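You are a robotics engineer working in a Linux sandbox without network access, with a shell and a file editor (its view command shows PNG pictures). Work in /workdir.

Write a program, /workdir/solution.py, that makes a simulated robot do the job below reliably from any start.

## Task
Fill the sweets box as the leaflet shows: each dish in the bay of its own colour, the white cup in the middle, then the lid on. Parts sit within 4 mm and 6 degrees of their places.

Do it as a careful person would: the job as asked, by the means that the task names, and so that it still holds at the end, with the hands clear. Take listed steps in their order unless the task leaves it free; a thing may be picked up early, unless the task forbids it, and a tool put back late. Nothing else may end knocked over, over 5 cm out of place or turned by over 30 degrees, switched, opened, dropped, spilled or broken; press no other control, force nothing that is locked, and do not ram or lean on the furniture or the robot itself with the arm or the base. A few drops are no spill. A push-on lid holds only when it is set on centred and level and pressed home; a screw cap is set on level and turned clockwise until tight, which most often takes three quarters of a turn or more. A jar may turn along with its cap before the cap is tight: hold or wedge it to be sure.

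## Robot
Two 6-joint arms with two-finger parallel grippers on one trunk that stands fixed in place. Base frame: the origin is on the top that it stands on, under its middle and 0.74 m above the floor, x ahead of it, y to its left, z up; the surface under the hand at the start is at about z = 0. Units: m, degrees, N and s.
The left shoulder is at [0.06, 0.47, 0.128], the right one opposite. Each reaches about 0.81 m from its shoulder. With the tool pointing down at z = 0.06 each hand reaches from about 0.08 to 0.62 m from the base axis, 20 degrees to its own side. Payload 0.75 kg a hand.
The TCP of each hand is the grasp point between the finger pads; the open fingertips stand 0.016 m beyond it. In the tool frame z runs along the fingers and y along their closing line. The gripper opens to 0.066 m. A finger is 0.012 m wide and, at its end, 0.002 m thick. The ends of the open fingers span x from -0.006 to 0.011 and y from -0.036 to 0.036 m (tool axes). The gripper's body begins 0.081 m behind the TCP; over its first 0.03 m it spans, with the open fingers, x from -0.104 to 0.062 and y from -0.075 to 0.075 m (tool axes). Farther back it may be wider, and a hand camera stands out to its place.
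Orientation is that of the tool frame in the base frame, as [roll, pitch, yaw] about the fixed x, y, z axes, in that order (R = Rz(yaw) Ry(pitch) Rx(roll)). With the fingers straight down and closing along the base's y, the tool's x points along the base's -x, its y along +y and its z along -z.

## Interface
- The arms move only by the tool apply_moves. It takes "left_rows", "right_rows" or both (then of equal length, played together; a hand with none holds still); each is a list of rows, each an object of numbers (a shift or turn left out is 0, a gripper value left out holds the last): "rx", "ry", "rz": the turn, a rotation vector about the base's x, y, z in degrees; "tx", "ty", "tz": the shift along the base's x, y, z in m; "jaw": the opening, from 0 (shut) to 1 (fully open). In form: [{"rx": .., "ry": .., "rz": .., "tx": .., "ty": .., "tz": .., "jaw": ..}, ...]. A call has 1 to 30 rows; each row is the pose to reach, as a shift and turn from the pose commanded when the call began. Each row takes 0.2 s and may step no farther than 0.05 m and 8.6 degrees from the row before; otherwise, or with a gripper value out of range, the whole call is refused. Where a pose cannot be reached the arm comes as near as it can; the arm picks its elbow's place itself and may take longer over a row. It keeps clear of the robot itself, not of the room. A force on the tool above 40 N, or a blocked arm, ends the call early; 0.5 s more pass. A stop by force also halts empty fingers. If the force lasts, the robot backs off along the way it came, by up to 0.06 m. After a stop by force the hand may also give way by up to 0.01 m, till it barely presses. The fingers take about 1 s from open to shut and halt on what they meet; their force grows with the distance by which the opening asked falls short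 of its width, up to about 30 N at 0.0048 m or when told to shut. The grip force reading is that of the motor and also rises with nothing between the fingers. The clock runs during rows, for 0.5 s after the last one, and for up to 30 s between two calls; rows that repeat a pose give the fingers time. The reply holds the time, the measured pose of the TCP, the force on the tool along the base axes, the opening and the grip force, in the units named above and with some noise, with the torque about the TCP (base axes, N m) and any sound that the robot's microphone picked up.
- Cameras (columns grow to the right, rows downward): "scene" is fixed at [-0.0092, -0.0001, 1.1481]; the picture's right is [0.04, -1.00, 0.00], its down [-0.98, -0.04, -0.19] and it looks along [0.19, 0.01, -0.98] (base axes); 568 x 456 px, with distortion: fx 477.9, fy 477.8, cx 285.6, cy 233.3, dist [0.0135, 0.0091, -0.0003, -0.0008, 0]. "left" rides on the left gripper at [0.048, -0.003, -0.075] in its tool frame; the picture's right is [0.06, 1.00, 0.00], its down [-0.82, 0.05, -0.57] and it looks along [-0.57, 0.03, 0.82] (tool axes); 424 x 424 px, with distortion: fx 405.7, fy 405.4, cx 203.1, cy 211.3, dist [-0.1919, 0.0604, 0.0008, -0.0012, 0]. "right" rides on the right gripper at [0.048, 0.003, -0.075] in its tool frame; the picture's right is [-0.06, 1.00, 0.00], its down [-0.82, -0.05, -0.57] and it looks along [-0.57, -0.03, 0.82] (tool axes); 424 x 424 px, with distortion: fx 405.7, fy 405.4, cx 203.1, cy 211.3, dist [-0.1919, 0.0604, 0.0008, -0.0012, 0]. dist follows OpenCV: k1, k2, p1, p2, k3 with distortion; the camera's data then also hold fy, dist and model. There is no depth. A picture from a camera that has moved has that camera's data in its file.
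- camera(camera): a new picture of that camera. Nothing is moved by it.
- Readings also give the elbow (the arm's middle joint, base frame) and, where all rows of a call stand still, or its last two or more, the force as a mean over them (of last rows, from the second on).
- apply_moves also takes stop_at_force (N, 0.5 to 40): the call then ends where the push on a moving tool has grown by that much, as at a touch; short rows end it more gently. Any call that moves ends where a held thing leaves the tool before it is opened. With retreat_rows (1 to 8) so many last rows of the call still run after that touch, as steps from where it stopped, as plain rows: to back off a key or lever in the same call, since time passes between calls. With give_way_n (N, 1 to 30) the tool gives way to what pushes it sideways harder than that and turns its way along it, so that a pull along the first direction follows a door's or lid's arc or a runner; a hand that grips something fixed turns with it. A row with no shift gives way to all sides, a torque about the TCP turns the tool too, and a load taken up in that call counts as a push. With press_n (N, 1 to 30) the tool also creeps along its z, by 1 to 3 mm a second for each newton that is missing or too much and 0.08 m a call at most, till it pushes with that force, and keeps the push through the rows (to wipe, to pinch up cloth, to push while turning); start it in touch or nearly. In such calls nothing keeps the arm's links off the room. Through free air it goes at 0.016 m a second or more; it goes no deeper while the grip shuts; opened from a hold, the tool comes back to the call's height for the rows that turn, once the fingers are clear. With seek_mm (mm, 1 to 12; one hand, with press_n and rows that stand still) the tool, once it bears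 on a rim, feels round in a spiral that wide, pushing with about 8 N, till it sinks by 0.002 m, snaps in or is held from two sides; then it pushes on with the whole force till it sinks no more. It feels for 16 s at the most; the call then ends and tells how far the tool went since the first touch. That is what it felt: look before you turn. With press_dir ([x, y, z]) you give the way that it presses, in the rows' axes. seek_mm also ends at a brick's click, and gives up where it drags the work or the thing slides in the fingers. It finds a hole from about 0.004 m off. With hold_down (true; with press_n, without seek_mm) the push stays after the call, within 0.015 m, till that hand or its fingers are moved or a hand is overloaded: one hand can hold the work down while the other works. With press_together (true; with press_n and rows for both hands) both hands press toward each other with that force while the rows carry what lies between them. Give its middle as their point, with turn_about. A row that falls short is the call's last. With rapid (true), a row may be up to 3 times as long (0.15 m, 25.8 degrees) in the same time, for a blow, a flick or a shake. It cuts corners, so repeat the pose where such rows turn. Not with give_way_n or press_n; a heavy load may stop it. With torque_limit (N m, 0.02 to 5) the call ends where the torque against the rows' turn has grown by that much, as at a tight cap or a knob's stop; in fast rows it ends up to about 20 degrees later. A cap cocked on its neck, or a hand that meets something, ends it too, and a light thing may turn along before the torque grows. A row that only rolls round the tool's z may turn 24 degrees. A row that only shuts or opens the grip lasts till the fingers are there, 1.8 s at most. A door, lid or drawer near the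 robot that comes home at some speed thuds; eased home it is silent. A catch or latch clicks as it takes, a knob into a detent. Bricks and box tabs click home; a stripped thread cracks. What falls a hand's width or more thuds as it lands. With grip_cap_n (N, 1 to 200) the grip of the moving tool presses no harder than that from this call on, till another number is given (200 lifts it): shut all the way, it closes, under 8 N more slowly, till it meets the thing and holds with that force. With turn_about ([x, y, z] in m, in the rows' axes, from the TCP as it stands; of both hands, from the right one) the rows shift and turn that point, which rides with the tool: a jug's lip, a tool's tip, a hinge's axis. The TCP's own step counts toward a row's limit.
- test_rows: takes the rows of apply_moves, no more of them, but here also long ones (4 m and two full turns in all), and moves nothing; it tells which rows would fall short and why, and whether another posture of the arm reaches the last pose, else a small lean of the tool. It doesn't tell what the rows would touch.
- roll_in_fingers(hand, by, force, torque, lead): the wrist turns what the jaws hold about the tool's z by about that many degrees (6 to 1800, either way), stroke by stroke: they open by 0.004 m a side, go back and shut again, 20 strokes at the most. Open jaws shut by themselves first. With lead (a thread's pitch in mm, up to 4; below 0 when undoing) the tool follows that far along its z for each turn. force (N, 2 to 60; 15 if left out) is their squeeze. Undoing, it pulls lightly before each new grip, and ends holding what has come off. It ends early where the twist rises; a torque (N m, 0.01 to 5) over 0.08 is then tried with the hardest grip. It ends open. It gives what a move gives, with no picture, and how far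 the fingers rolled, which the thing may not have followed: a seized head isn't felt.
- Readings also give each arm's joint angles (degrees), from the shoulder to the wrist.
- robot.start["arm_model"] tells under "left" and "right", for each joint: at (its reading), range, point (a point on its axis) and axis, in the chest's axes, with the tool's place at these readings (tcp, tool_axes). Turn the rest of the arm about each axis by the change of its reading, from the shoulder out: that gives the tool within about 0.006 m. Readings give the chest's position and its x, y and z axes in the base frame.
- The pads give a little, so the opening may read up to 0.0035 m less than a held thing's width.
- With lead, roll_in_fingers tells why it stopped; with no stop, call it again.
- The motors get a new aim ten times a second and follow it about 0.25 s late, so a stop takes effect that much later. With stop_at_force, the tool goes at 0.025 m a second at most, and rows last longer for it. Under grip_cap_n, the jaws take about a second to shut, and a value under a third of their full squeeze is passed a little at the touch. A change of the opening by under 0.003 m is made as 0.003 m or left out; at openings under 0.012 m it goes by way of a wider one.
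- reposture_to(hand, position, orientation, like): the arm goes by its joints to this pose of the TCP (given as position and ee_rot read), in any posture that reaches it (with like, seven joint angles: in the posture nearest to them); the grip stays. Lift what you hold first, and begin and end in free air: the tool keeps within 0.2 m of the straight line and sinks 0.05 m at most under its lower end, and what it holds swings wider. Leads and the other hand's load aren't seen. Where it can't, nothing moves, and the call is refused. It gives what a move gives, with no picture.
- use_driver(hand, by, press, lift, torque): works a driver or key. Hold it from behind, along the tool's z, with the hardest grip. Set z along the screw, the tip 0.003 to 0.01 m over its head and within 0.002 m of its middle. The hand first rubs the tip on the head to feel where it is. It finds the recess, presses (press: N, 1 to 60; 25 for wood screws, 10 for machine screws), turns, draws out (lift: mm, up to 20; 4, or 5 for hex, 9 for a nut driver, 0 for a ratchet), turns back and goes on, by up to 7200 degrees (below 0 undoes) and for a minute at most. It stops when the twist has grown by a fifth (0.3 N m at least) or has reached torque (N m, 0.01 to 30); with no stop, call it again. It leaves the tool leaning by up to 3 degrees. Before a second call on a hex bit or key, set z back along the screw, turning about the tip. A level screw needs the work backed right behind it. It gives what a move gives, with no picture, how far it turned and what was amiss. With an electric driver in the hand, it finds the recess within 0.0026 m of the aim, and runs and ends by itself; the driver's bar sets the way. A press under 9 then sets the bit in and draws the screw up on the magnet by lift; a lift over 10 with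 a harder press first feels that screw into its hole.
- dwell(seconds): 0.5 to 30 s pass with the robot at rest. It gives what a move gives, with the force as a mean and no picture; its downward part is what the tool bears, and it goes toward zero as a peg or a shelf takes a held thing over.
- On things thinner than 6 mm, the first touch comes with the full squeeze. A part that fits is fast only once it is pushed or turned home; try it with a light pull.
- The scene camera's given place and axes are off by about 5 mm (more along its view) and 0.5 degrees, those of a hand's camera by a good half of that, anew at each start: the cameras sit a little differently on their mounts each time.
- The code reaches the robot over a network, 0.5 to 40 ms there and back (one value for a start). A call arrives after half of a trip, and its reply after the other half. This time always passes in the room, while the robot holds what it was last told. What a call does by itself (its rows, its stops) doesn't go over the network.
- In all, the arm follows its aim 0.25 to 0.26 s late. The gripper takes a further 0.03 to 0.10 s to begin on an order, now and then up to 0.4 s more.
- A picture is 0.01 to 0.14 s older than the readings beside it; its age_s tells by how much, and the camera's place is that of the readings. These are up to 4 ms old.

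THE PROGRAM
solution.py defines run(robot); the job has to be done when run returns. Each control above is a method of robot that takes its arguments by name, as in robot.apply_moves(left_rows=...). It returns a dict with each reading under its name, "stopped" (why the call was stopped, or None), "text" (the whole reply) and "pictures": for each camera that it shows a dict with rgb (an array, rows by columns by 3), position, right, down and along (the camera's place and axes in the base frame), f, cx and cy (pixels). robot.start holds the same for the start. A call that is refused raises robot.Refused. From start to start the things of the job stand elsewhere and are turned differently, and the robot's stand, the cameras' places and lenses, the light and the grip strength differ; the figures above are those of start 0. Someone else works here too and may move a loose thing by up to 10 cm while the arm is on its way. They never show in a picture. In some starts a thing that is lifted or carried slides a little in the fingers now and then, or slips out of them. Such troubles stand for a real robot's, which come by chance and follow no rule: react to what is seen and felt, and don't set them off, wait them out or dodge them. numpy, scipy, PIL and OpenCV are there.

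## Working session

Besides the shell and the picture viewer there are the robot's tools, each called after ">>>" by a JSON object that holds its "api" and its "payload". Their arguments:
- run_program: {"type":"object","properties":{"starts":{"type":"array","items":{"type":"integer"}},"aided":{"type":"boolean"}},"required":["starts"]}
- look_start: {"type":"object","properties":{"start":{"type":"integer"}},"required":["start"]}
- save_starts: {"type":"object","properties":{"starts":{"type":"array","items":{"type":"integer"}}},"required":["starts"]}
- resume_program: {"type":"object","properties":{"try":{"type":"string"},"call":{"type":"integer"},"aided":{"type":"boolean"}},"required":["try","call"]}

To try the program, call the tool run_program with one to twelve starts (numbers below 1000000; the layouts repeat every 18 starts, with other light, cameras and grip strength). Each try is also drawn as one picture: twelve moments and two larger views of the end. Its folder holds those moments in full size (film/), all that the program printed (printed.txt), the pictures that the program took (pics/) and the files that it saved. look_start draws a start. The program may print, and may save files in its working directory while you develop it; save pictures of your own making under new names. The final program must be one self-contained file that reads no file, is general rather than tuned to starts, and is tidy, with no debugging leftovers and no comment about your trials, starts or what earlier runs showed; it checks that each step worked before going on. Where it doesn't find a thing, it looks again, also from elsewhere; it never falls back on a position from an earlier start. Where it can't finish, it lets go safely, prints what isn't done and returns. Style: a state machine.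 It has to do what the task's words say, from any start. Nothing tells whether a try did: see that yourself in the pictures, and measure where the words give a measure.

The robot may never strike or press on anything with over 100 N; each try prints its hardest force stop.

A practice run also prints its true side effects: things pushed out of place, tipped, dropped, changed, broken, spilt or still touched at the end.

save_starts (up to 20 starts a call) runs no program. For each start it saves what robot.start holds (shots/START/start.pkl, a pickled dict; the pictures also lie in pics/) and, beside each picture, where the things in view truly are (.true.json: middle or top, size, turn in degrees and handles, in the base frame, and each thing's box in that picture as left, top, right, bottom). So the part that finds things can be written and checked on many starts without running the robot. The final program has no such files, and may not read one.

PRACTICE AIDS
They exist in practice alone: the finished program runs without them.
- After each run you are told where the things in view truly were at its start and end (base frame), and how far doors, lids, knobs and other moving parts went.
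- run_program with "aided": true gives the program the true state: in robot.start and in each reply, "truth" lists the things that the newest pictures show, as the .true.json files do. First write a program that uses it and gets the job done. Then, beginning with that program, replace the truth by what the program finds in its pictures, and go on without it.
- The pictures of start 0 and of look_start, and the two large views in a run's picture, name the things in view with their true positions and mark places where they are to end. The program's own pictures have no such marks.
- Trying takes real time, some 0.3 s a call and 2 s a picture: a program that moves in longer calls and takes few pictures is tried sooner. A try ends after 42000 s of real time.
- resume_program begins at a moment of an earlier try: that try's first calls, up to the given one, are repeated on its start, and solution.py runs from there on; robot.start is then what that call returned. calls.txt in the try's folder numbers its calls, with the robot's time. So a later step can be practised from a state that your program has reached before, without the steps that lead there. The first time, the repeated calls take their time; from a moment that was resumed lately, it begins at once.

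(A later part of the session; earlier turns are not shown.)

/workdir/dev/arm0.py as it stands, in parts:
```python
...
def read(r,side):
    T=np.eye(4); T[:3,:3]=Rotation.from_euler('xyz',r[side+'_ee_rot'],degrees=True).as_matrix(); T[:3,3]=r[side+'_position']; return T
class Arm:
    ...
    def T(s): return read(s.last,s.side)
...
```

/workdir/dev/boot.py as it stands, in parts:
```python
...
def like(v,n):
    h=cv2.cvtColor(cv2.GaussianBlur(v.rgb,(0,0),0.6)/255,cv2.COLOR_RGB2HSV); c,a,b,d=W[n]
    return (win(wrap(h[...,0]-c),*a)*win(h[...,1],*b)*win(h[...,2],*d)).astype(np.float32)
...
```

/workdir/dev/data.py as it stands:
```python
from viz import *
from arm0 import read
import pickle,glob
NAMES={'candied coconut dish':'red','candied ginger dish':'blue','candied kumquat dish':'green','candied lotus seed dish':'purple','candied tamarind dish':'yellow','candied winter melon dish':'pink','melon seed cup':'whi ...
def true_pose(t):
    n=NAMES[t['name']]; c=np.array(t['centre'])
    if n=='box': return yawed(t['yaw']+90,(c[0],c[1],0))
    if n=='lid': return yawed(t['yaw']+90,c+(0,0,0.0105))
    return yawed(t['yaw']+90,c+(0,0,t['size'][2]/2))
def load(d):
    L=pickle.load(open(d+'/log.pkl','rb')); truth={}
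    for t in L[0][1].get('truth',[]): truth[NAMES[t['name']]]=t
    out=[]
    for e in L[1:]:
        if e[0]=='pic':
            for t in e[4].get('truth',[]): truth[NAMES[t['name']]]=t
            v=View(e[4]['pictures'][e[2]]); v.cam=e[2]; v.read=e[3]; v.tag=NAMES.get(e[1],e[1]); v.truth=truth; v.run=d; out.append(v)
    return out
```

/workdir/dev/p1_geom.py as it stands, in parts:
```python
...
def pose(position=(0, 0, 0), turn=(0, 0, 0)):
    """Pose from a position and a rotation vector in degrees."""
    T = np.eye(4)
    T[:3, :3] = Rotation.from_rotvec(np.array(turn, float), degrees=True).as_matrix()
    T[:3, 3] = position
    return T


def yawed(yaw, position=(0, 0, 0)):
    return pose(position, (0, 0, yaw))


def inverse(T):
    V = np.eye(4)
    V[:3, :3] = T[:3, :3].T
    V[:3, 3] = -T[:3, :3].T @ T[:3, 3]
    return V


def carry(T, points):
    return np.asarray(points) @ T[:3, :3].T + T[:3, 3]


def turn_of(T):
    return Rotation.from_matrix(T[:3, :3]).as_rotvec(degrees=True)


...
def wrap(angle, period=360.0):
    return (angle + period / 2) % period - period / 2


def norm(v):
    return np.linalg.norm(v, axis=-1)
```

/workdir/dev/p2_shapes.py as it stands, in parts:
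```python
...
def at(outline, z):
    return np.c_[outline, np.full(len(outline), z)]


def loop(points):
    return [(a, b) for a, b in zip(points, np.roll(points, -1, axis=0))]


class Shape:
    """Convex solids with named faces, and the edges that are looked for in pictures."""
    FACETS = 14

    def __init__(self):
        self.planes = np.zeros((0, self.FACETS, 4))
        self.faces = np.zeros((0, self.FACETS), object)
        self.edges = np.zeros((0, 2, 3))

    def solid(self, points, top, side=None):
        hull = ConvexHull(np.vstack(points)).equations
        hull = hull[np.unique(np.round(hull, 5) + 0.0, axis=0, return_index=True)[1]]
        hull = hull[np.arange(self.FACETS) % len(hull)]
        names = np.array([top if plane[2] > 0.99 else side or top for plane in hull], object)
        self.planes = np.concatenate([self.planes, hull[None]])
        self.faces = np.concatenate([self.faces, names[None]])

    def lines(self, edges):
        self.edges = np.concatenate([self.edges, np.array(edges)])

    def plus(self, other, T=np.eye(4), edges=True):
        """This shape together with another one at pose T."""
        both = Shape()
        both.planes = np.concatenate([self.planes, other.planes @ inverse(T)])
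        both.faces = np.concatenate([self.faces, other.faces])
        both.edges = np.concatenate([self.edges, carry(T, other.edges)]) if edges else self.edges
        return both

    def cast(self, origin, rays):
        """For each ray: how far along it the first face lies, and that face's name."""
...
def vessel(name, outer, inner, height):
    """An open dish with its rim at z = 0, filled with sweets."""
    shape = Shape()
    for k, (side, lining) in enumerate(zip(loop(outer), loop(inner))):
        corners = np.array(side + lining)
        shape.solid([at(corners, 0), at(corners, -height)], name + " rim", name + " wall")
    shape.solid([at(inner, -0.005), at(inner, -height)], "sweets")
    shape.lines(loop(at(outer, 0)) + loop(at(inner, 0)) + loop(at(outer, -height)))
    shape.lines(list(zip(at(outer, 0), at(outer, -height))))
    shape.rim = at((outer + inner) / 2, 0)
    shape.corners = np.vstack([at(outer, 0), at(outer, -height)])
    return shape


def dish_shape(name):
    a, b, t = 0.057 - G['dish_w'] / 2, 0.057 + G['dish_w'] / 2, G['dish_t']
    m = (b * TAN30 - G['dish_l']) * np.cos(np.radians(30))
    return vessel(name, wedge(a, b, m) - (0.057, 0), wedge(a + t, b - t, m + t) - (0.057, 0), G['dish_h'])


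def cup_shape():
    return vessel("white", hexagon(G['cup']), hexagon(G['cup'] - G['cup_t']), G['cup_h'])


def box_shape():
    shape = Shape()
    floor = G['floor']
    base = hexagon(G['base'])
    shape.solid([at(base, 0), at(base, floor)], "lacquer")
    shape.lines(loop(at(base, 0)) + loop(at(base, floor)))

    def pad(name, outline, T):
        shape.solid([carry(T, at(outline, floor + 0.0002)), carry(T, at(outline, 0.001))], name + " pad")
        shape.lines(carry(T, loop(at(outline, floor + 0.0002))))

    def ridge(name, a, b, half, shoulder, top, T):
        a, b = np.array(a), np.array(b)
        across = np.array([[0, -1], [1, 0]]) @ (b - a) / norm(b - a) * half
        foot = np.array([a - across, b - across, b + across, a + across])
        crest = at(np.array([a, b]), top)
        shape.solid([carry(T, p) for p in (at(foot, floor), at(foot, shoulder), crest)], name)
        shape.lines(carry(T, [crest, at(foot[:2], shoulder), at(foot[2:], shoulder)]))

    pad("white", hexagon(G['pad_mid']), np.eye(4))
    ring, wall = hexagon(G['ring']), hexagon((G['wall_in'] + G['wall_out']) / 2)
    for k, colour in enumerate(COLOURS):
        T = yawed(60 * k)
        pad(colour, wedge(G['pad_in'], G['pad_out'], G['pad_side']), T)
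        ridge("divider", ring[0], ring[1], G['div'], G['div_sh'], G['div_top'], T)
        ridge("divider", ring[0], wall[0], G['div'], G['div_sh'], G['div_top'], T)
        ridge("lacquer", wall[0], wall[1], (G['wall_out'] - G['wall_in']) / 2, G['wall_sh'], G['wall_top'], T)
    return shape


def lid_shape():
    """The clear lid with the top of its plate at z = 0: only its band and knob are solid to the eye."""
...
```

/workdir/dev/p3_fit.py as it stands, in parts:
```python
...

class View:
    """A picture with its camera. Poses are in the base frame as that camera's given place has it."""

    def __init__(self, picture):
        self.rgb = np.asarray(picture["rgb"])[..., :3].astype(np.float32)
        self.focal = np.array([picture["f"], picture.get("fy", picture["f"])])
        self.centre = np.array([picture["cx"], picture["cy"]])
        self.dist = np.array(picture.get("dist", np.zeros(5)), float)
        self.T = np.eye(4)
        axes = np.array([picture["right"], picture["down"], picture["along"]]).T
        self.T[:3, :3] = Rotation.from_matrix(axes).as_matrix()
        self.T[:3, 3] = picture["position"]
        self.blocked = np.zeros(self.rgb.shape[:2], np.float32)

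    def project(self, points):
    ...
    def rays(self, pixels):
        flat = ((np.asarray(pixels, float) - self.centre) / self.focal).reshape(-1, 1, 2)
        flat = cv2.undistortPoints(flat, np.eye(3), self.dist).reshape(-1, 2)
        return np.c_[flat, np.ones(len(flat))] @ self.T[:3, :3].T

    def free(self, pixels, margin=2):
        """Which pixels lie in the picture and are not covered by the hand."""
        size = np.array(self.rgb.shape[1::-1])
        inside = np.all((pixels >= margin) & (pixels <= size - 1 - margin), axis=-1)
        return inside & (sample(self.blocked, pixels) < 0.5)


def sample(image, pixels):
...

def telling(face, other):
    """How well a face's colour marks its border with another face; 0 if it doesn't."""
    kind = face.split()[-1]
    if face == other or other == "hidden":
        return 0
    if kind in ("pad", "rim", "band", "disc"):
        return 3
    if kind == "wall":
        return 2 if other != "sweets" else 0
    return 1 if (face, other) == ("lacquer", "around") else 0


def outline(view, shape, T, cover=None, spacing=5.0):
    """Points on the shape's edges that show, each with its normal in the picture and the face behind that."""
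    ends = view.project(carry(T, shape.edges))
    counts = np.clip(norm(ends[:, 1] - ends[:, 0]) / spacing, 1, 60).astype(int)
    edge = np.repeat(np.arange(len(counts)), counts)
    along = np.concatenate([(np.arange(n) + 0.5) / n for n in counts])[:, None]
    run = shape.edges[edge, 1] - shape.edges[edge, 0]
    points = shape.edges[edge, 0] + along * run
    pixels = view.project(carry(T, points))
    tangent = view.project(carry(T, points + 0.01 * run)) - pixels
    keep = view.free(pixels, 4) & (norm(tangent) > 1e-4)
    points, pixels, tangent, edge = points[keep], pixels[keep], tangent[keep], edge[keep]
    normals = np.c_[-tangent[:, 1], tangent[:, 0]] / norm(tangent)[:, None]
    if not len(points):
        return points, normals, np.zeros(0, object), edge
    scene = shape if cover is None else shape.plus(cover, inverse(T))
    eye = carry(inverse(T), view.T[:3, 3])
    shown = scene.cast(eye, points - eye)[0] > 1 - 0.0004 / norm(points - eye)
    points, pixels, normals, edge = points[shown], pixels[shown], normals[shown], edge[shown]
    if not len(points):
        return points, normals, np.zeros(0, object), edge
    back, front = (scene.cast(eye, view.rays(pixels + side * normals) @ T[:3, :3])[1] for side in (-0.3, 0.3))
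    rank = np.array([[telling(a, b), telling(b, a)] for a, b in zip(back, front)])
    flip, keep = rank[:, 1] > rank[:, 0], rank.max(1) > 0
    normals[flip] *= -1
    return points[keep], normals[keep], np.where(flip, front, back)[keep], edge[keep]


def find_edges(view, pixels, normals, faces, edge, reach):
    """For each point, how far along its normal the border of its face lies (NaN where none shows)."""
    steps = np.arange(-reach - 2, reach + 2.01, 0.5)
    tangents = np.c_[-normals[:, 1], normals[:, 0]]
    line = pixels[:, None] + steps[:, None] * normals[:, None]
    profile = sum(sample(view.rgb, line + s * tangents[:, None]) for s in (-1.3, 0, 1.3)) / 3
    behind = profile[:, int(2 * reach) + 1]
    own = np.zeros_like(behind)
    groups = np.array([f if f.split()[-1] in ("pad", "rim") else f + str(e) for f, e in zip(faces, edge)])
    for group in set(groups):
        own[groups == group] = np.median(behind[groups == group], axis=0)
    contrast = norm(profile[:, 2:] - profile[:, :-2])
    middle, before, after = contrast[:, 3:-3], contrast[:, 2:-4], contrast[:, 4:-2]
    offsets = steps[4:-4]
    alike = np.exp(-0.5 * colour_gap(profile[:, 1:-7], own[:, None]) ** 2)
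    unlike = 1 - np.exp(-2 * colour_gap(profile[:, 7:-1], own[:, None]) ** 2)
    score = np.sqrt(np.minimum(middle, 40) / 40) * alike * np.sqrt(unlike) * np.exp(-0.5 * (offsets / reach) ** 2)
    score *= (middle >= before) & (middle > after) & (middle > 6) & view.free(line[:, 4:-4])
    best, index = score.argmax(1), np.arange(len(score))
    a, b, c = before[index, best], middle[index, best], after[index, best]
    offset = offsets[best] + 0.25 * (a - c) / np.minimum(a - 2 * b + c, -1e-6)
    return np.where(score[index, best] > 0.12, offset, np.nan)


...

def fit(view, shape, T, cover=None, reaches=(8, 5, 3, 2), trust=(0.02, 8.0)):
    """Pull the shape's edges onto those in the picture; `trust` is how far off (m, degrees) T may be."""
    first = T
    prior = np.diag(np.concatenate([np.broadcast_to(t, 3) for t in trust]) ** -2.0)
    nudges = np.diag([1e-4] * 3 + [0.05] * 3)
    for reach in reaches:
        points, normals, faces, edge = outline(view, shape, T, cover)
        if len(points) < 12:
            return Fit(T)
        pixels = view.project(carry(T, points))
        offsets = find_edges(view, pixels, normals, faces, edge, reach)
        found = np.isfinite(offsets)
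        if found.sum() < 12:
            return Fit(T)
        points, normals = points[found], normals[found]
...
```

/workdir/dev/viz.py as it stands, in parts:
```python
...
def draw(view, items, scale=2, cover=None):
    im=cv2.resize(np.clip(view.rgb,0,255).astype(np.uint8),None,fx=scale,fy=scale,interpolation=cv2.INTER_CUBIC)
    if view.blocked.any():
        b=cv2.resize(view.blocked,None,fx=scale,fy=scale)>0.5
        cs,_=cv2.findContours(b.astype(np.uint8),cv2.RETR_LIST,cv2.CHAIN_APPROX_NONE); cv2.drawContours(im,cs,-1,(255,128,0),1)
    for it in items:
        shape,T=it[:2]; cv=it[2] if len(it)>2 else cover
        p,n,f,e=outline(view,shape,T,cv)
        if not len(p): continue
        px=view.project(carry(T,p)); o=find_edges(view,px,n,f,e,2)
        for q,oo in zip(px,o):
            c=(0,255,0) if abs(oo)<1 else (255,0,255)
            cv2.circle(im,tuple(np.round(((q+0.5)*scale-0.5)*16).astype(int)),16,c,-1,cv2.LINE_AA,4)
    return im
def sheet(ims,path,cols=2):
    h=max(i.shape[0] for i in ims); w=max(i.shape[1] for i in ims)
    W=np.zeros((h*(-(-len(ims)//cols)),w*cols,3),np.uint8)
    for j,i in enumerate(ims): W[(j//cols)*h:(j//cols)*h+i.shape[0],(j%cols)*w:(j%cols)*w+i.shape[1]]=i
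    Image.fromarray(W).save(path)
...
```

```bash
cd /workdir/dev; cat >> p2_shapes.py <<'EOF'


G.update(xa=0.0055, xb=-0.003, xc=-0.010, yc=0.002, xd=0.02, yd=0.03, tip_t=0.002, tip_y=0.0)


def hand_shape(opening):
    """The two fingers in the tool frame."""
    shape = Shape()
    for side in (1, -1):
        def corners(x0, x1, y0, y1, z):
            return np.array([[x, side * (opening / 2 + y), z] for x, y in ((x0, y0), (x1, y0), (x1, y1), (x0, y1))])
        tip = corners(G['xb'], G['xa'], G['tip_y'], G['tip_y'] + G['tip_t'], 0.016)
        root = corners(G['xc'], G['xd'], G['yc'], G['yd'], -0.055)
        shape.solid([tip, root], "dark finger")
        shape.lines([tip[:2], (tip[0], root[0]), (tip[2], root[2])])
    return shape
EOF
python - <<'EOF'
s=open('p2_shapes.py').read()
s=s.replace('''    shape.rim = at((outer + inner) / 2, 0)
    shape.corners = np.vstack([at(outer, 0), at(outer, -height)])''','''    shape.mark(name, 0, dots((outer + inner) / 2))
    shape.mark(name + " sweets", -0.003, patch(inner * 0.75))
    shape.corners = np.vstack([at(outer, 0), at(outer, -height)])''')
s=s.replace('''    shape.rim = at((outer + inner) / 2, 0)
    shape.corners = np.vstack([at(outer, 0), at(outer, -G['lid_h'])])''','''    shape.mark("gold", 0, dots((outer + inner) / 2))
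    shape.mark("gold", G['knob_h'], patch(face * 0.7))
    shape.corners = np.vstack([at(outer, 0), at(outer, -G['lid_h'])])''')
s=s.replace('''class Shape:
    """Convex solids with named faces, and the edges that are looked for in pictures."""''','''def dots(outline, spacing=0.002):
    return np.vstack([np.linspace(a, b, int(norm(b - a) / spacing) + 1, endpoint=False) for a, b in loop(outline)])


def patch(outline):
    middle = outline.mean(0)
    return np.vstack([dots(middle + (outline - middle) * size, 0.004) for size in (1.0, 0.7, 0.4)])


class Shape:
    """Convex solids with named faces, edges to fit to a picture, and coloured marks to search for."""''')
s=s.replace('''        self.edges = np.zeros((0, 2, 3))
''','''        self.edges = np.zeros((0, 2, 3))
        self.marks = []
''')
s=s.replace('''    def plus(self, other, T=np.eye(4), edges=True):''','''    def mark(self, colour, z, points):
        self.marks.append((colour, at(points, z)))

    def plus(self, other, T):''')
s=s.replace(''', carry(T, other.edges)]) if edges else self.edges
''',''', carry(T, other.edges)])
        both.marks = self.marks + [(colour, carry(T, points)) for colour, points in other.marks]
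''')
s=s.replace("def box_shape():","def box_shape(filled=()):")
s=s.replace('''        shape.lines(carry(T, loop(at(outline, floor + 0.0002))))
''','''        shape.lines(carry(T, loop(at(outline, floor + 0.0002))))
        if name not in filled:
            shape.mark(name, floor, carry(T, at(patch(outline), 0))[:, :2])
''')
open('p2_shapes.py','w').write(s)

s=open('p3_fit.py').read()
s=s.replace('''class View:
    """A picture with its camera. Poses are in the base frame as that camera's given place has it."""

    def __init__(self, picture):
        self.rgb = np.asarray(picture["rgb"])[..., :3].astype(np.float32)
''','''# Hue (middle, half width; degrees), saturation (from, to) and brightness (from, to) after white balance.
PALETTE = {
    "red": (2, 14, 0.25, 2, 0.42, 2), "red sweets": (0, 360, -1, 0.22, 0.40, 2),
    "blue": (224, 13, 0.18, 2, 0.35, 2), "blue sweets": (43, 10, 0.28, 0.60, 0.40, 2),
    "green": (125, 35, 0.22, 2, 0.25, 2), "green sweets": (26, 9, 0.55, 2, 0.30, 2),
    "purple": (268, 28, 0.14, 2, 0.28, 2), "purple sweets": (46, 14, 0.17, 0.52, 0.35, 2),
    "yellow": (57, 13, 0.38, 2, 0.50, 2), "yellow sweets": (17, 13, 0.30, 2, 0.10, 0.60),
    "pink": (330, 22, 0.12, 0.50, 0.45, 2), "pink sweets": (90, 45, 0.04, 0.26, 0.40, 2),
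    "white": (0, 360, -1, 0.16, 0.62, 2), "white sweets": (0, 12, 0.48, 2, 0.18, 2),
    "gold": (53, 13, 0.42, 2, 0.55, 2), "dark": (0, 360, -1, 2, -1, 0.27),
    "table": (202, 11, 0.22, 2, 0.30, 2), "board": (40, 11, 0.20, 0.52, 0.38, 2),
    "paper": (0, 360, -1, 0.20, 0.35, 2),
}
TABLE_TINT = np.array([0.72, 1.0, 1.17])


def white_balance(rgb):
    """Channel gains that give the blue table top its usual tint; None if too little of it shows."""
    hue, saturation, value = cv2.split(cv2.cvtColor(np.float32(rgb) / 255, cv2.COLOR_RGB2HSV))
    table = (abs(hue - 200) < 13) & (saturation > 0.2) & (value > 0.4)
    if table.sum() < 8000:
        return None
    tint = np.median(rgb[table], axis=0)
    return TABLE_TINT * tint[1] / tint


class View:
    """A picture with its camera. Poses are in the base frame as that camera's given place has it."""

    def __init__(self, picture, gains=(1, 1, 1)):
        self.rgb = np.float32(picture["rgb"][..., :3] * np.asarray(gains, float))
        self.hsv = cv2.split(cv2.cvtColor(cv2.GaussianBlur(self.rgb, (0, 0), 0.6) / 255, cv2.COLOR_RGB2HSV))
        self.maps = {}
''')
s=s.replace('''    def free(self, pixels, margin=2):''','''    def like(self, colour):
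        """For each pixel, from 0 to 1, how well it matches a colour of the palette."""
        if colour not in self.maps:
            middle, half, *limits = PALETTE[colour]
            hue, saturation, value = self.hsv
            margins = ((half - abs(wrap(hue - middle))) / 6, (saturation - limits[0]) / 0.1,
                       (limits[1] - saturation) / 0.1, (value - limits[2]) / 0.12, (limits[3] - value) / 0.12)
            self.maps[colour] = np.float32(np.prod([np.clip(m + 0.5, 0, 1) for m in margins], axis=0))
        return self.maps[colour]

    def behind(self, shape, T, margin=5):
        """This picture without the part that the shape at pose T hides."""
        rows, columns = self.blocked.shape
        grid = np.stack(np.meshgrid(np.arange(1.5, columns, 4), np.arange(1.5, rows, 4)), -1)
        depth = shape.cast(carry(inverse(T), self.T[:3, 3]), self.rays(grid) @ T[:3, :3])[0]
        hidden = cv2.resize(np.float32(np.isfinite(depth).reshape(grid.shape[:2])), None, fx=4, fy=4)
        rest = copy.copy(self)
        rest.blocked = np.maximum(self.blocked, cv2.dilate(hidden[:rows, :columns], np.ones((2 * margin + 1,) * 2)))
        return rest

    def free(self, pixels, margin=2):''')
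s=s.replace("and are not covered by the hand","and are not hidden")
s=s.replace('''    if face == other or other == "hidden":
        return 0
    if kind in ("pad", "rim", "band", "disc"):
        return 3
''','''    if face == other:
        return 0
    if kind in PLAIN:
        return 3
''')
s=s.replace('''def telling(''','''PLAIN = ("pad", "rim", "band", "disc", "finger")    # kinds of face whose name begins with their colour


def telling(''')
s=s.replace("def outline(view, shape, T, cover=None, spacing=5.0):","def outline(view, shape, T, spacing=5.0):")
s=s.replace("    scene = shape if cover is None else shape.plus(cover, inverse(T))\n","").replace("scene.cast","shape.cast")
s=s.replace("np.clip(norm(ends[:, 1] - ends[:, 0]) / spacing, 1, 60)","np.clip(norm(ends[:, 1] - ends[:, 0]) / spacing, 1, 80)")
a=s.index("    behind = profile[:, int"); b=s.index("    contrast =")
s=s[:a]+'''    own = np.zeros((len(pixels), 3))
    nearness = np.exp(-0.5 * ((steps + 1.5) / (reach / 3)) ** 2)
    groups = np.array([f if f.split()[-1] in ("pad", "rim") else f"{f} {e}" for f, e in zip(faces, edge)])
    for group in set(groups):
        members = groups == group
        colour, *_, kind = faces[members][0].split() * 2
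        if kind in PLAIN:
            weights = (sample(view.like(colour), line[members]) + 0.02) * nearness
            own[members] = weighted_median(profile[members].reshape(-1, 3), weights.ravel())
        else:
            own[members] = np.median(profile[members, int(2 * reach) + 1], axis=0)
'''+s[b:]
s=s.replace('''def find_edges(''','''def weighted_median(values, weights):
    order = np.argsort(values, axis=0)
    middle = (np.cumsum(weights[order], axis=0) < weights.sum() / 2).sum(0)
    return np.take_along_axis(values, order, 0)[middle, np.arange(values.shape[1])]


def find_edges(''')
s=s.replace("def fit(view, shape, T, cover=None,","def fit(view, shape, T,").replace("outline(view, shape, T, cover)","outline(view, shape, T)")
s+='''

def search(view, shape, around, reach, yaws, cell=0.002, keep=1):
    """Where the shape's coloured marks match best, level at the height of `around`: [(score, pose)]."""
    extent = max(norm(points[:, :2]).max() for _, points in shape.marks) + 2 * cell
    half = int(np.ceil(extent / cell))
    xs, ys = (around[k] + np.arange(-n - half, n + half + 1) * cell
              for k, n in enumerate(np.ceil(np.broadcast_to(reach, 2) / cell)))
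    plane = np.stack(np.meshgrid(xs, ys, indexing="ij"), -1)
    layers = []
    for colour, points in shape.marks:
        pixels = view.project(np.dstack([plane, np.full(plane.shape[:2], around[2] + points[:, 2].mean())]))
        layer = np.where(view.free(pixels), sample(view.like(colour), pixels), 0.15)
        layers.append(cv2.GaussianBlur(np.float32(layer), (0, 0), 0.0015 / cell))
    best, best_yaw = 0, 0
    for yaw in yaws:
        score = 0
        for layer, (_, points) in zip(layers, shape.marks):
            kernel = np.zeros((2 * half + 1,) * 2, np.float32)
            np.add.at(kernel, tuple(np.rint(carry(yawed(yaw), points)[:, :2].T / cell).astype(int) + half), 1 / len(points))
            score = score + np.log(np.maximum(cv2.matchTemplate(layer, kernel, cv2.TM_CCORR), 0.02))
        score = np.exp(score / len(layers))
        best_yaw, best = np.where(score > best, yaw, best_yaw), np.maximum(score, best)
    found = []
    for _ in range(keep):
        i, j = np.unravel_index(best.argmax(), best.shape)
        found.append((float(best[i, j]), yawed(best_yaw[i, j], (xs[i + half], ys[j + half], around[2]))))
        cv2.circle(best, (int(j), int(i)), int(0.035 / cell), 0, -1)
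    return found
'''
open('p3_fit.py','w').write(s)
s=open('p1_geom.py').read(); open('p1_geom.py','w').write("import copy\n\n"+s)
s=open('viz.py').read()
s=s.replace("outline(view,shape,T,cv)","outline(view,shape,T)").replace("im=cv2.resize(np.clip","im=cv2.resize(np.clip"); open('viz.py','w').write(s)
s=open('data.py').read()
s=s.replace("    out=[]\n","""    out=[]; gs={}
    for e in L[1:]:
        if e[0]=='pic':
            g=white_balance(e[4]['pictures'][e[2]]['rgb'])
            if g is not None: gs.setdefault(e[2],[]).append(g)
""").replace("v=View(e[4]['pictures'][e[2]]);","v=View(e[4]['pictures'][e[2]],np.median(gs[e[2]],0));")
s+='''
import json
def shot(st,cam):
    S=pickle.load(open(f'/workdir/shots/{st}/start.pkl','rb')); p=S['pictures'][cam]; g=white_balance(p['rgb'])
    v=View(p,g if g is not None else (1,1,1)); v.read=S; v.cam=cam
    v.truth={NAMES[t['name']]:t for t in json.load(open(f'/workdir/shots/{st}/pics/000_{cam}.true.json'))['things']}
    return v
def make(tag): return box_shape() if tag=='box' else lid_shape() if tag=='lid' else cup_shape() if tag=='white' else dish_shape(tag)
'''
open('data.py','w').write(s)
EOF
cat > ba2.py <<'EOF'
from data import *
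import p2_shapes
G=p2_shapes.G
groups=[[shot(st,c)] for st in range(18) for c in ('left','right') if st not in (1,2,3,4)]
for st in (1,2,3,4):
    V=load(f'../runs/005_start{st}'); groups+= [V[0:3],V[4:7]]
keys=['xa','xb','xc','yc','xd','yd','tip_t']
X=[np.eye(4) for g in groups]
for it in range(7):
    H=np.eye(len(keys))*1e-2; b=np.zeros(len(keys)); sh=[]; E=[]
    for gi,g in enumerate(groups):
        Jp=[];Jg=[];er=[]
        for v in g:
            w=v.read[v.cam+'_width']; T0=read(v.read,v.cam); s=hand_shape(w)
            f=fit(v,s,T0@X[gi],reaches=(30,20,10,5,3) if it<3 else (5,3),trust=(0.003,0.3 if it>1 else 1))
            if f.count<20: continue
            P,N,goal,err,faces,edge=f.debug; sh.append(f.share); T=T0@X[gi]
            e=s.edges[edge]; al=(norm(P-e[:,0])/norm(e[:,1]-e[:,0]))[:,None]
            m=lambda T,P:(v.project(carry(T,P))*N).sum(1)
            wt=1/(1+(err/(3 if it<3 else 0.7))**2)
            Jp.append(wt[:,None]*np.array([(m(T@pose(n[:3],n[3:]),P)-m(T,P))/n.sum() for n in np.diag([1e-4]*3+[.05]*3)]).T)
            cols=[]
            for k in keys:
                G[k]+=1e-4; d=hand_shape(w).edges-s.edges; G[k]-=1e-4
                cols.append((m(T,P+d[edge,0]*(1-al)+d[edge,1]*al)-m(T,P))/0.1)
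            Jg.append(wt[:,None]*np.array(cols).T); er.append(wt*(m(T,P)-goal)); E.append(err)
        if not Jp: groups[gi]=g; continue
        pr=np.diag([1/0.003]*3+[1/0.3]*3)*2
        Jp=np.vstack(Jp+[pr]); Jg=np.vstack(Jg+[np.zeros((6,len(keys)))]); er=np.concatenate(er+[pr@np.r_[X[gi][:3,3],turn_of(X[gi])]])
        A=np.linalg.pinv(Jp); Pj=Jg-Jp@(A@Jg); H+=Pj.T@Pj; b+=Pj.T@er; g[0].sys=(A,Jg,er)
    x=-np.linalg.solve(H,b)
    for k,d in zip(keys,x): G[k]+=d/1000
    for gi,g in enumerate(groups):
        if hasattr(g[0],'sys'): A,Jg,er=g[0].sys; d=-A@(er+Jg@x); X[gi]=X[gi]@pose(d[:3],d[3:])
    print(it,np.mean(sh).round(2),np.min(sh).round(2),np.median(abs(np.concatenate(E))).round(2),{k:round(float(G[k]*1000),2) for k in keys})
O=np.array([np.r_[x[:3,3]*1000,turn_of(x)] for x in X]); print(O.mean(0).round(2),O.std(0).round(2),abs(O).max(0).round(1))
sheet([draw(v,[(hand_shape(v.read[v.cam+'_width']),read(v.read,v.cam)@X[-1])],1.3) for v in groups[-1]],'/tmp/a.png',3)
EOF
python ba2.py
```

```text
0 0.72 0.46 0.14 {'xa': 8.84, 'xb': -1.82, 'xc': -24.2, 'yc': 6.26, 'xd': 35.45, 'yd': -6.37, 'tip_t': -5.2}
1 0.39 0.39 1.66 {'xa': 9.6, 'xb': -1.82, 'xc': -24.2, 'yc': 6.26, 'xd': 41.57, 'yd': -17.97, 'tip_t': -6.55}
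numpy/_core/fromnumeric.py:3860: RuntimeWarning: Mean of empty slice.
  return _methods._mean(a, axis=axis, dtype=dtype,
numpy/_core/_methods.py:144: RuntimeWarning: invalid value encountered in scalar divide
  ret = ret.dtype.type(ret / rcount)
Traceback (most recent call last):
  File "/workdir/dev/ba2.py", line 35, in <module>
    print(it,np.mean(sh).round(2),np.min(sh).round(2),np.median(abs(np.concatenate(E))).round(2),{k:round(float(G[k]*1000),2) for k in keys})
                                  ~~~~~~^^^^
ValueError: zero-size array to reduction operation minimum which has no identity
```

View /tmp/a.png

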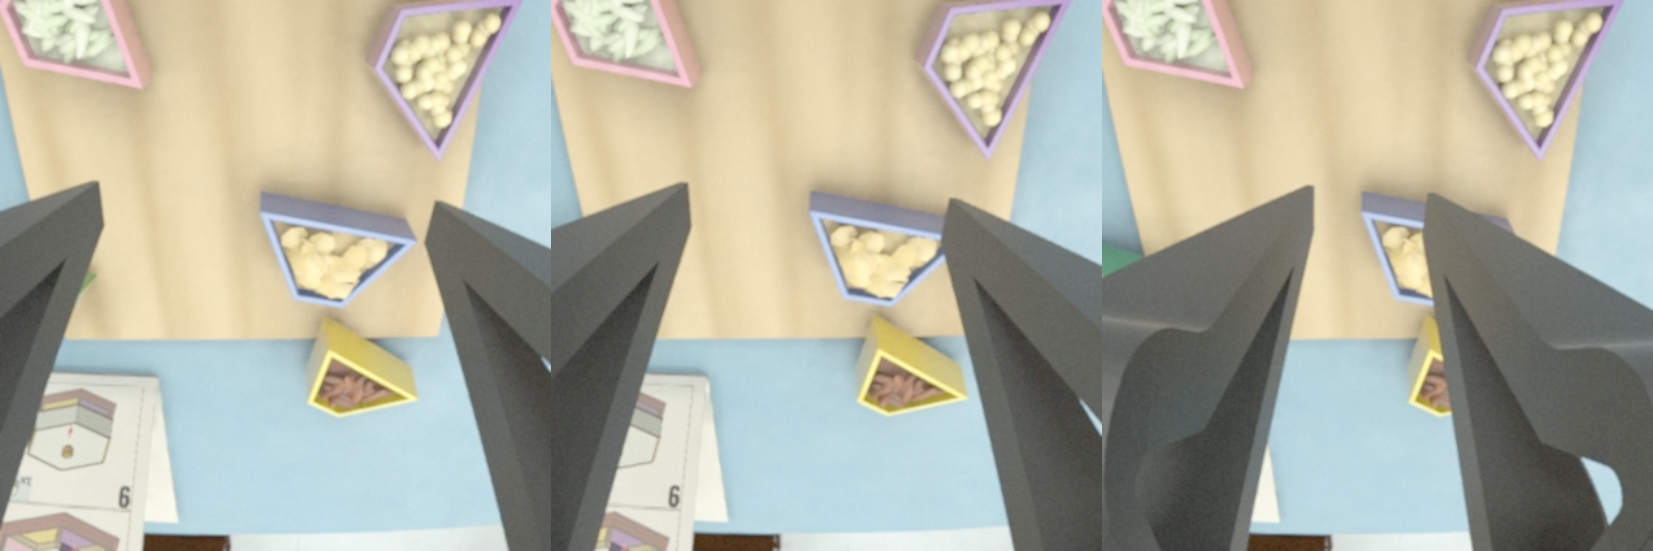

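```bash
cd /workdir; ls; ls dev runs; wc -l dev/*.py; cat dev/p1_geom.py dev/p2_shapes.py
```

```text
dev
pics
runs
shots
solution.py
start0
dev:
__pycache__
arm0.py
ba.py
ba2.py
boot.pkl
boot.py
data.py
p1_geom.py
p2_shapes.py
p3_fit.py
t1.py
t2.py
t3.py
t4.py
t5.py
viz.py

runs:
002_start15
003_start0
004_start0
005_start1
005_start2
005_start3
005_start4
   54 dev/arm0.py
   36 dev/ba.py
   37 dev/ba2.py
   38 dev/boot.py
   30 dev/data.py
   65 dev/p1_geom.py
  181 dev/p2_shapes.py
  251 dev/p3_fit.py
   19 dev/t1.py
   24 dev/t2.py
   15 dev/t3.py
   16 dev/t4.py
   30 dev/t5.py
   27 dev/viz.py
  823 total
import copy

import cv2
import numpy as np
from scipy.spatial import ConvexHull
from scipy.spatial.transform import Rotation

cv2.setNumThreads(1)
UP = np.array([0.0, 0.0, 1.0])


# ---------------------------------------------------------------- poses (4 x 4 matrices)

def pose(position=(0, 0, 0), turn=(0, 0, 0)):
    """Pose from a position and a rotation vector in degrees."""
    T = np.eye(4)
    T[:3, :3] = Rotation.from_rotvec(np.array(turn, float), degrees=True).as_matrix()
    T[:3, 3] = position
    return T


def yawed(yaw, position=(0, 0, 0)):
    return pose(position, (0, 0, yaw))


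def inverse(T):
    V = np.eye(4)
    V[:3, :3] = T[:3, :3].T
    V[:3, 3] = -T[:3, :3].T @ T[:3, 3]
    return V


def carry(T, points):
    return np.asarray(points) @ T[:3, :3].T + T[:3, 3]


def turn_of(T):
    return Rotation.from_matrix(T[:3, :3]).as_rotvec(degrees=True)


def yaw_of(T):
    return np.degrees(np.arctan2(T[1, 0], T[0, 0]))


def tilt_of(T):
    return np.degrees(np.arccos(np.clip(abs(T[2, 2]), 0, 1)))


def shifted(T, shift):
    V = T.copy()
    V[:3, 3] += shift
    return V


def gap(A, B):
    """Shift (m) and turn (degrees) that take pose A to pose B, along the outer frame's axes."""
    return B[:3, 3] - A[:3, 3], turn_of(B @ inverse(A))


def wrap(angle, period=360.0):
    return (angle + period / 2) % period - period / 2


def norm(v):
    return np.linalg.norm(v, axis=-1)
from p1_geom import *  #DEV

# ---------------------------------------------------------------- shapes of the things

COLOURS = ("red", "blue", "green", "purple", "yellow", "pink")    # the leaflet's order, round the box
G = dict(floor=0.0059, pad_in=0.0326, pad_out=0.080, pad_side=0.00443, pad_mid=0.0232, div_top=0.017, div_sh=0.0136,
         wall_in=0.0833, wall_out=0.0862, wall_top=0.020, wall_sh=0.0183, base=0.0945, ring=0.0282, div=0.0021,
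         dish_w=0.051, dish_l=0.04417, dish_h=0.0286, dish_t=0.0033, cup=0.0255, cup_h=0.0415, cup_t=0.0035,
         lid=0.0912, lid_h=0.0505, band=0.0047, knob_r=0.011, knob_h=0.0283, knob_c=0.0019)
TAN30 = np.tan(np.radians(30))


def hexagon(apothem):
    angles = np.radians(np.arange(6) * 60 - 30)
    return apothem / np.cos(np.radians(30)) * np.c_[np.cos(angles), np.sin(angles)]


def wedge(inner, outer, margin):
    """A sixth of a hexagonal ring along +x, its slanted sides drawn in by the margin."""
    a, b = (r * TAN30 - margin / np.cos(np.radians(30)) for r in (inner, outer))
    return np.array([[inner, -a], [outer, -b], [outer, b], [inner, a]])


def at(outline, z):
    return np.c_[outline, np.full(len(outline), z)]


def loop(points):
    return [(a, b) for a, b in zip(points, np.roll(points, -1, axis=0))]


def dots(outline, spacing=0.002):
    return np.vstack([np.linspace(a, b, int(norm(b - a) / spacing) + 1, endpoint=False) for a, b in loop(outline)])


def patch(outline):
    middle = outline.mean(0)
    return np.vstack([dots(middle + (outline - middle) * size, 0.004) for size in (1.0, 0.7, 0.4)])


class Shape:
    """Convex solids with named faces, edges to fit to a picture, and coloured marks to search for."""
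    FACETS = 14

    def __init__(self):
        self.planes = np.zeros((0, self.FACETS, 4))
        self.faces = np.zeros((0, self.FACETS), object)
        self.edges = np.zeros((0, 2, 3))
        self.marks = []

    def solid(self, points, top, side=None):
        hull = ConvexHull(np.vstack(points)).equations
        hull = hull[np.unique(np.round(hull, 5) + 0.0, axis=0, return_index=True)[1]]
        hull = hull[np.arange(self.FACETS) % len(hull)]
        names = np.array([top if plane[2] > 0.99 else side or top for plane in hull], object)
        self.planes = np.concatenate([self.planes, hull[None]])
        self.faces = np.concatenate([self.faces, names[None]])

    def lines(self, edges):
        self.edges = np.concatenate([self.edges, np.array(edges)])

    def mark(self, colour, z, points):
        self.marks.append((colour, at(points, z)))

    def plus(self, other, T):
        """This shape together with another one at pose T."""
        both = Shape()
        both.planes = np.concatenate([self.planes, other.planes @ inverse(T)])
        both.faces = np.concatenate([self.faces, other.faces])
        both.edges = np.concatenate([self.edges, carry(T, other.edges)])
        both.marks = self.marks + [(colour, carry(T, points)) for colour, points in other.marks]
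        return both

    def cast(self, origin, rays):
        """For each ray: how far along it the first face lies, and that face's name."""
        normals = self.planes[..., :3].astype(np.float32)
        slope = np.einsum("sfk,nk->sfn", normals, rays.astype(np.float32))
        height = (normals @ origin + self.planes[..., 3]).astype(np.float32)
        with np.errstate(divide="ignore", invalid="ignore"):
            reach = -height[..., None] / slope
        entry = np.where(slope < 0, reach, -np.inf)
        first, last = entry.max(1), np.where(slope >= 0, reach, np.inf).min(1)
        first[(first > last) | (first <= 0)] = np.inf
        solid, index = first.argmin(0), np.arange(len(rays))
        names = self.faces[solid, entry[solid, :, index].argmax(1)]
        depth = first[solid, index]
        names[np.isinf(depth)] = "around"
        return depth, names


def vessel(name, outer, inner, height):
    """An open dish with its rim at z = 0, filled with sweets."""
    shape = Shape()
    for k, (side, lining) in enumerate(zip(loop(outer), loop(inner))):
        corners = np.array(side + lining)
        shape.solid([at(corners, 0), at(corners, -height)], name + " rim", name + " wall")
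    shape.solid([at(inner, -0.005), at(inner, -height)], "sweets")
    shape.lines(loop(at(outer, 0)) + loop(at(inner, 0)) + loop(at(outer, -height)))
    shape.lines(list(zip(at(outer, 0), at(outer, -height))))
    shape.mark(name, 0, dots((outer + inner) / 2))
    shape.mark(name + " sweets", -0.003, patch(inner * 0.75))
    shape.corners = np.vstack([at(outer, 0), at(outer, -height)])
    return shape


def dish_shape(name):
    a, b, t = 0.057 - G['dish_w'] / 2, 0.057 + G['dish_w'] / 2, G['dish_t']
    m = (b * TAN30 - G['dish_l']) * np.cos(np.radians(30))
    return vessel(name, wedge(a, b, m) - (0.057, 0), wedge(a + t, b - t, m + t) - (0.057, 0), G['dish_h'])


def cup_shape():
    return vessel("white", hexagon(G['cup']), hexagon(G['cup'] - G['cup_t']), G['cup_h'])


def box_shape(filled=()):
    shape = Shape()
    floor = G['floor']
    base = hexagon(G['base'])
    shape.solid([at(base, 0), at(base, floor)], "lacquer")
    shape.lines(loop(at(base, 0)) + loop(at(base, floor)))

    def pad(name, outline, T):
        shape.solid([carry(T, at(outline, floor + 0.0002)), carry(T, at(outline, 0.001))], name + " pad")
        shape.lines(carry(T, loop(at(outline, floor + 0.0002))))
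        if name not in filled:
            shape.mark(name, floor, carry(T, at(patch(outline), 0))[:, :2])

    def ridge(name, a, b, half, shoulder, top, T):
        a, b = np.array(a), np.array(b)
        across = np.array([[0, -1], [1, 0]]) @ (b - a) / norm(b - a) * half
        foot = np.array([a - across, b - across, b + across, a + across])
        crest = at(np.array([a, b]), top)
        shape.solid([carry(T, p) for p in (at(foot, floor), at(foot, shoulder), crest)], name)
        shape.lines(carry(T, [crest, at(foot[:2], shoulder), at(foot[2:], shoulder)]))

    pad("white", hexagon(G['pad_mid']), np.eye(4))
    ring, wall = hexagon(G['ring']), hexagon((G['wall_in'] + G['wall_out']) / 2)
    for k, colour in enumerate(COLOURS):
        T = yawed(60 * k)
        pad(colour, wedge(G['pad_in'], G['pad_out'], G['pad_side']), T)
        ridge("divider", ring[0], ring[1], G['div'], G['div_sh'], G['div_top'], T)
        ridge("divider", ring[0], wall[0], G['div'], G['div_sh'], G['div_top'], T)
        ridge("lacquer", wall[0], wall[1], (G['wall_out'] - G['wall_in']) / 2, G['wall_sh'], G['wall_top'], T)
    return shape


def lid_shape():
    """The clear lid with the top of its plate at z = 0: only its band and knob are solid to the eye."""
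    shape = Shape()
    outer, inner = hexagon(G['lid']), hexagon(G['lid'] - G['band'])
    for side, lining in zip(loop(outer), loop(inner)):
        corners = np.array(side + lining)
        shape.solid([at(corners, 0), at(corners, -G.get('band_h', 0.0005))], "gold band")
    shape.lines(loop(at(outer, 0)) + loop(at(inner, 0)) + loop(at(outer, -G.get('band_h', 0.0005))))
    angles = np.radians(np.arange(12) * 30)
    circle = np.c_[np.cos(angles), np.sin(angles)]
    face = (G['knob_r'] - G['knob_c']) * circle
    shape.solid([at(G['knob_r'] * circle, G['knob_h'] - G['knob_c'] - 0.0005), at(G['knob_r'] * circle, 0.008)], "knob")
    shape.solid([at(face, G['knob_h']), at(face, 0)], "gold disc", "knob")
    shape.lines(loop(at(face, G['knob_h'])))
    shape.mark("gold", 0, dots((outer + inner) / 2))
    shape.mark("gold", G['knob_h'], patch(face * 0.7))
    shape.corners = np.vstack([at(outer, 0), at(outer, -G['lid_h'])])
    return shape


G.update(xa=0.0055, xb=-0.003, xc=-0.010, yc=0.002, xd=0.02, yd=0.03, tip_t=0.002, tip_y=0.0)


def hand_shape(opening):
    """The two fingers in the tool frame."""
    shape = Shape()
    for side in (1, -1):
        def corners(x0, x1, y0, y1, z):
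            return np.array([[x, side * (opening / 2 + y), z] for x, y in ((x0, y0), (x1, y0), (x1, y1), (x0, y1))])
        tip = corners(G['xb'], G['xa'], G['tip_y'], G['tip_y'] + G['tip_t'], 0.016)
        root = corners(G['xc'], G['xd'], G['yc'], G['yd'], -0.055)
        shape.solid([tip, root], "dark finger")
        shape.lines([tip[:2], (tip[0], root[0]), (tip[2], root[2])])
    return shape
```

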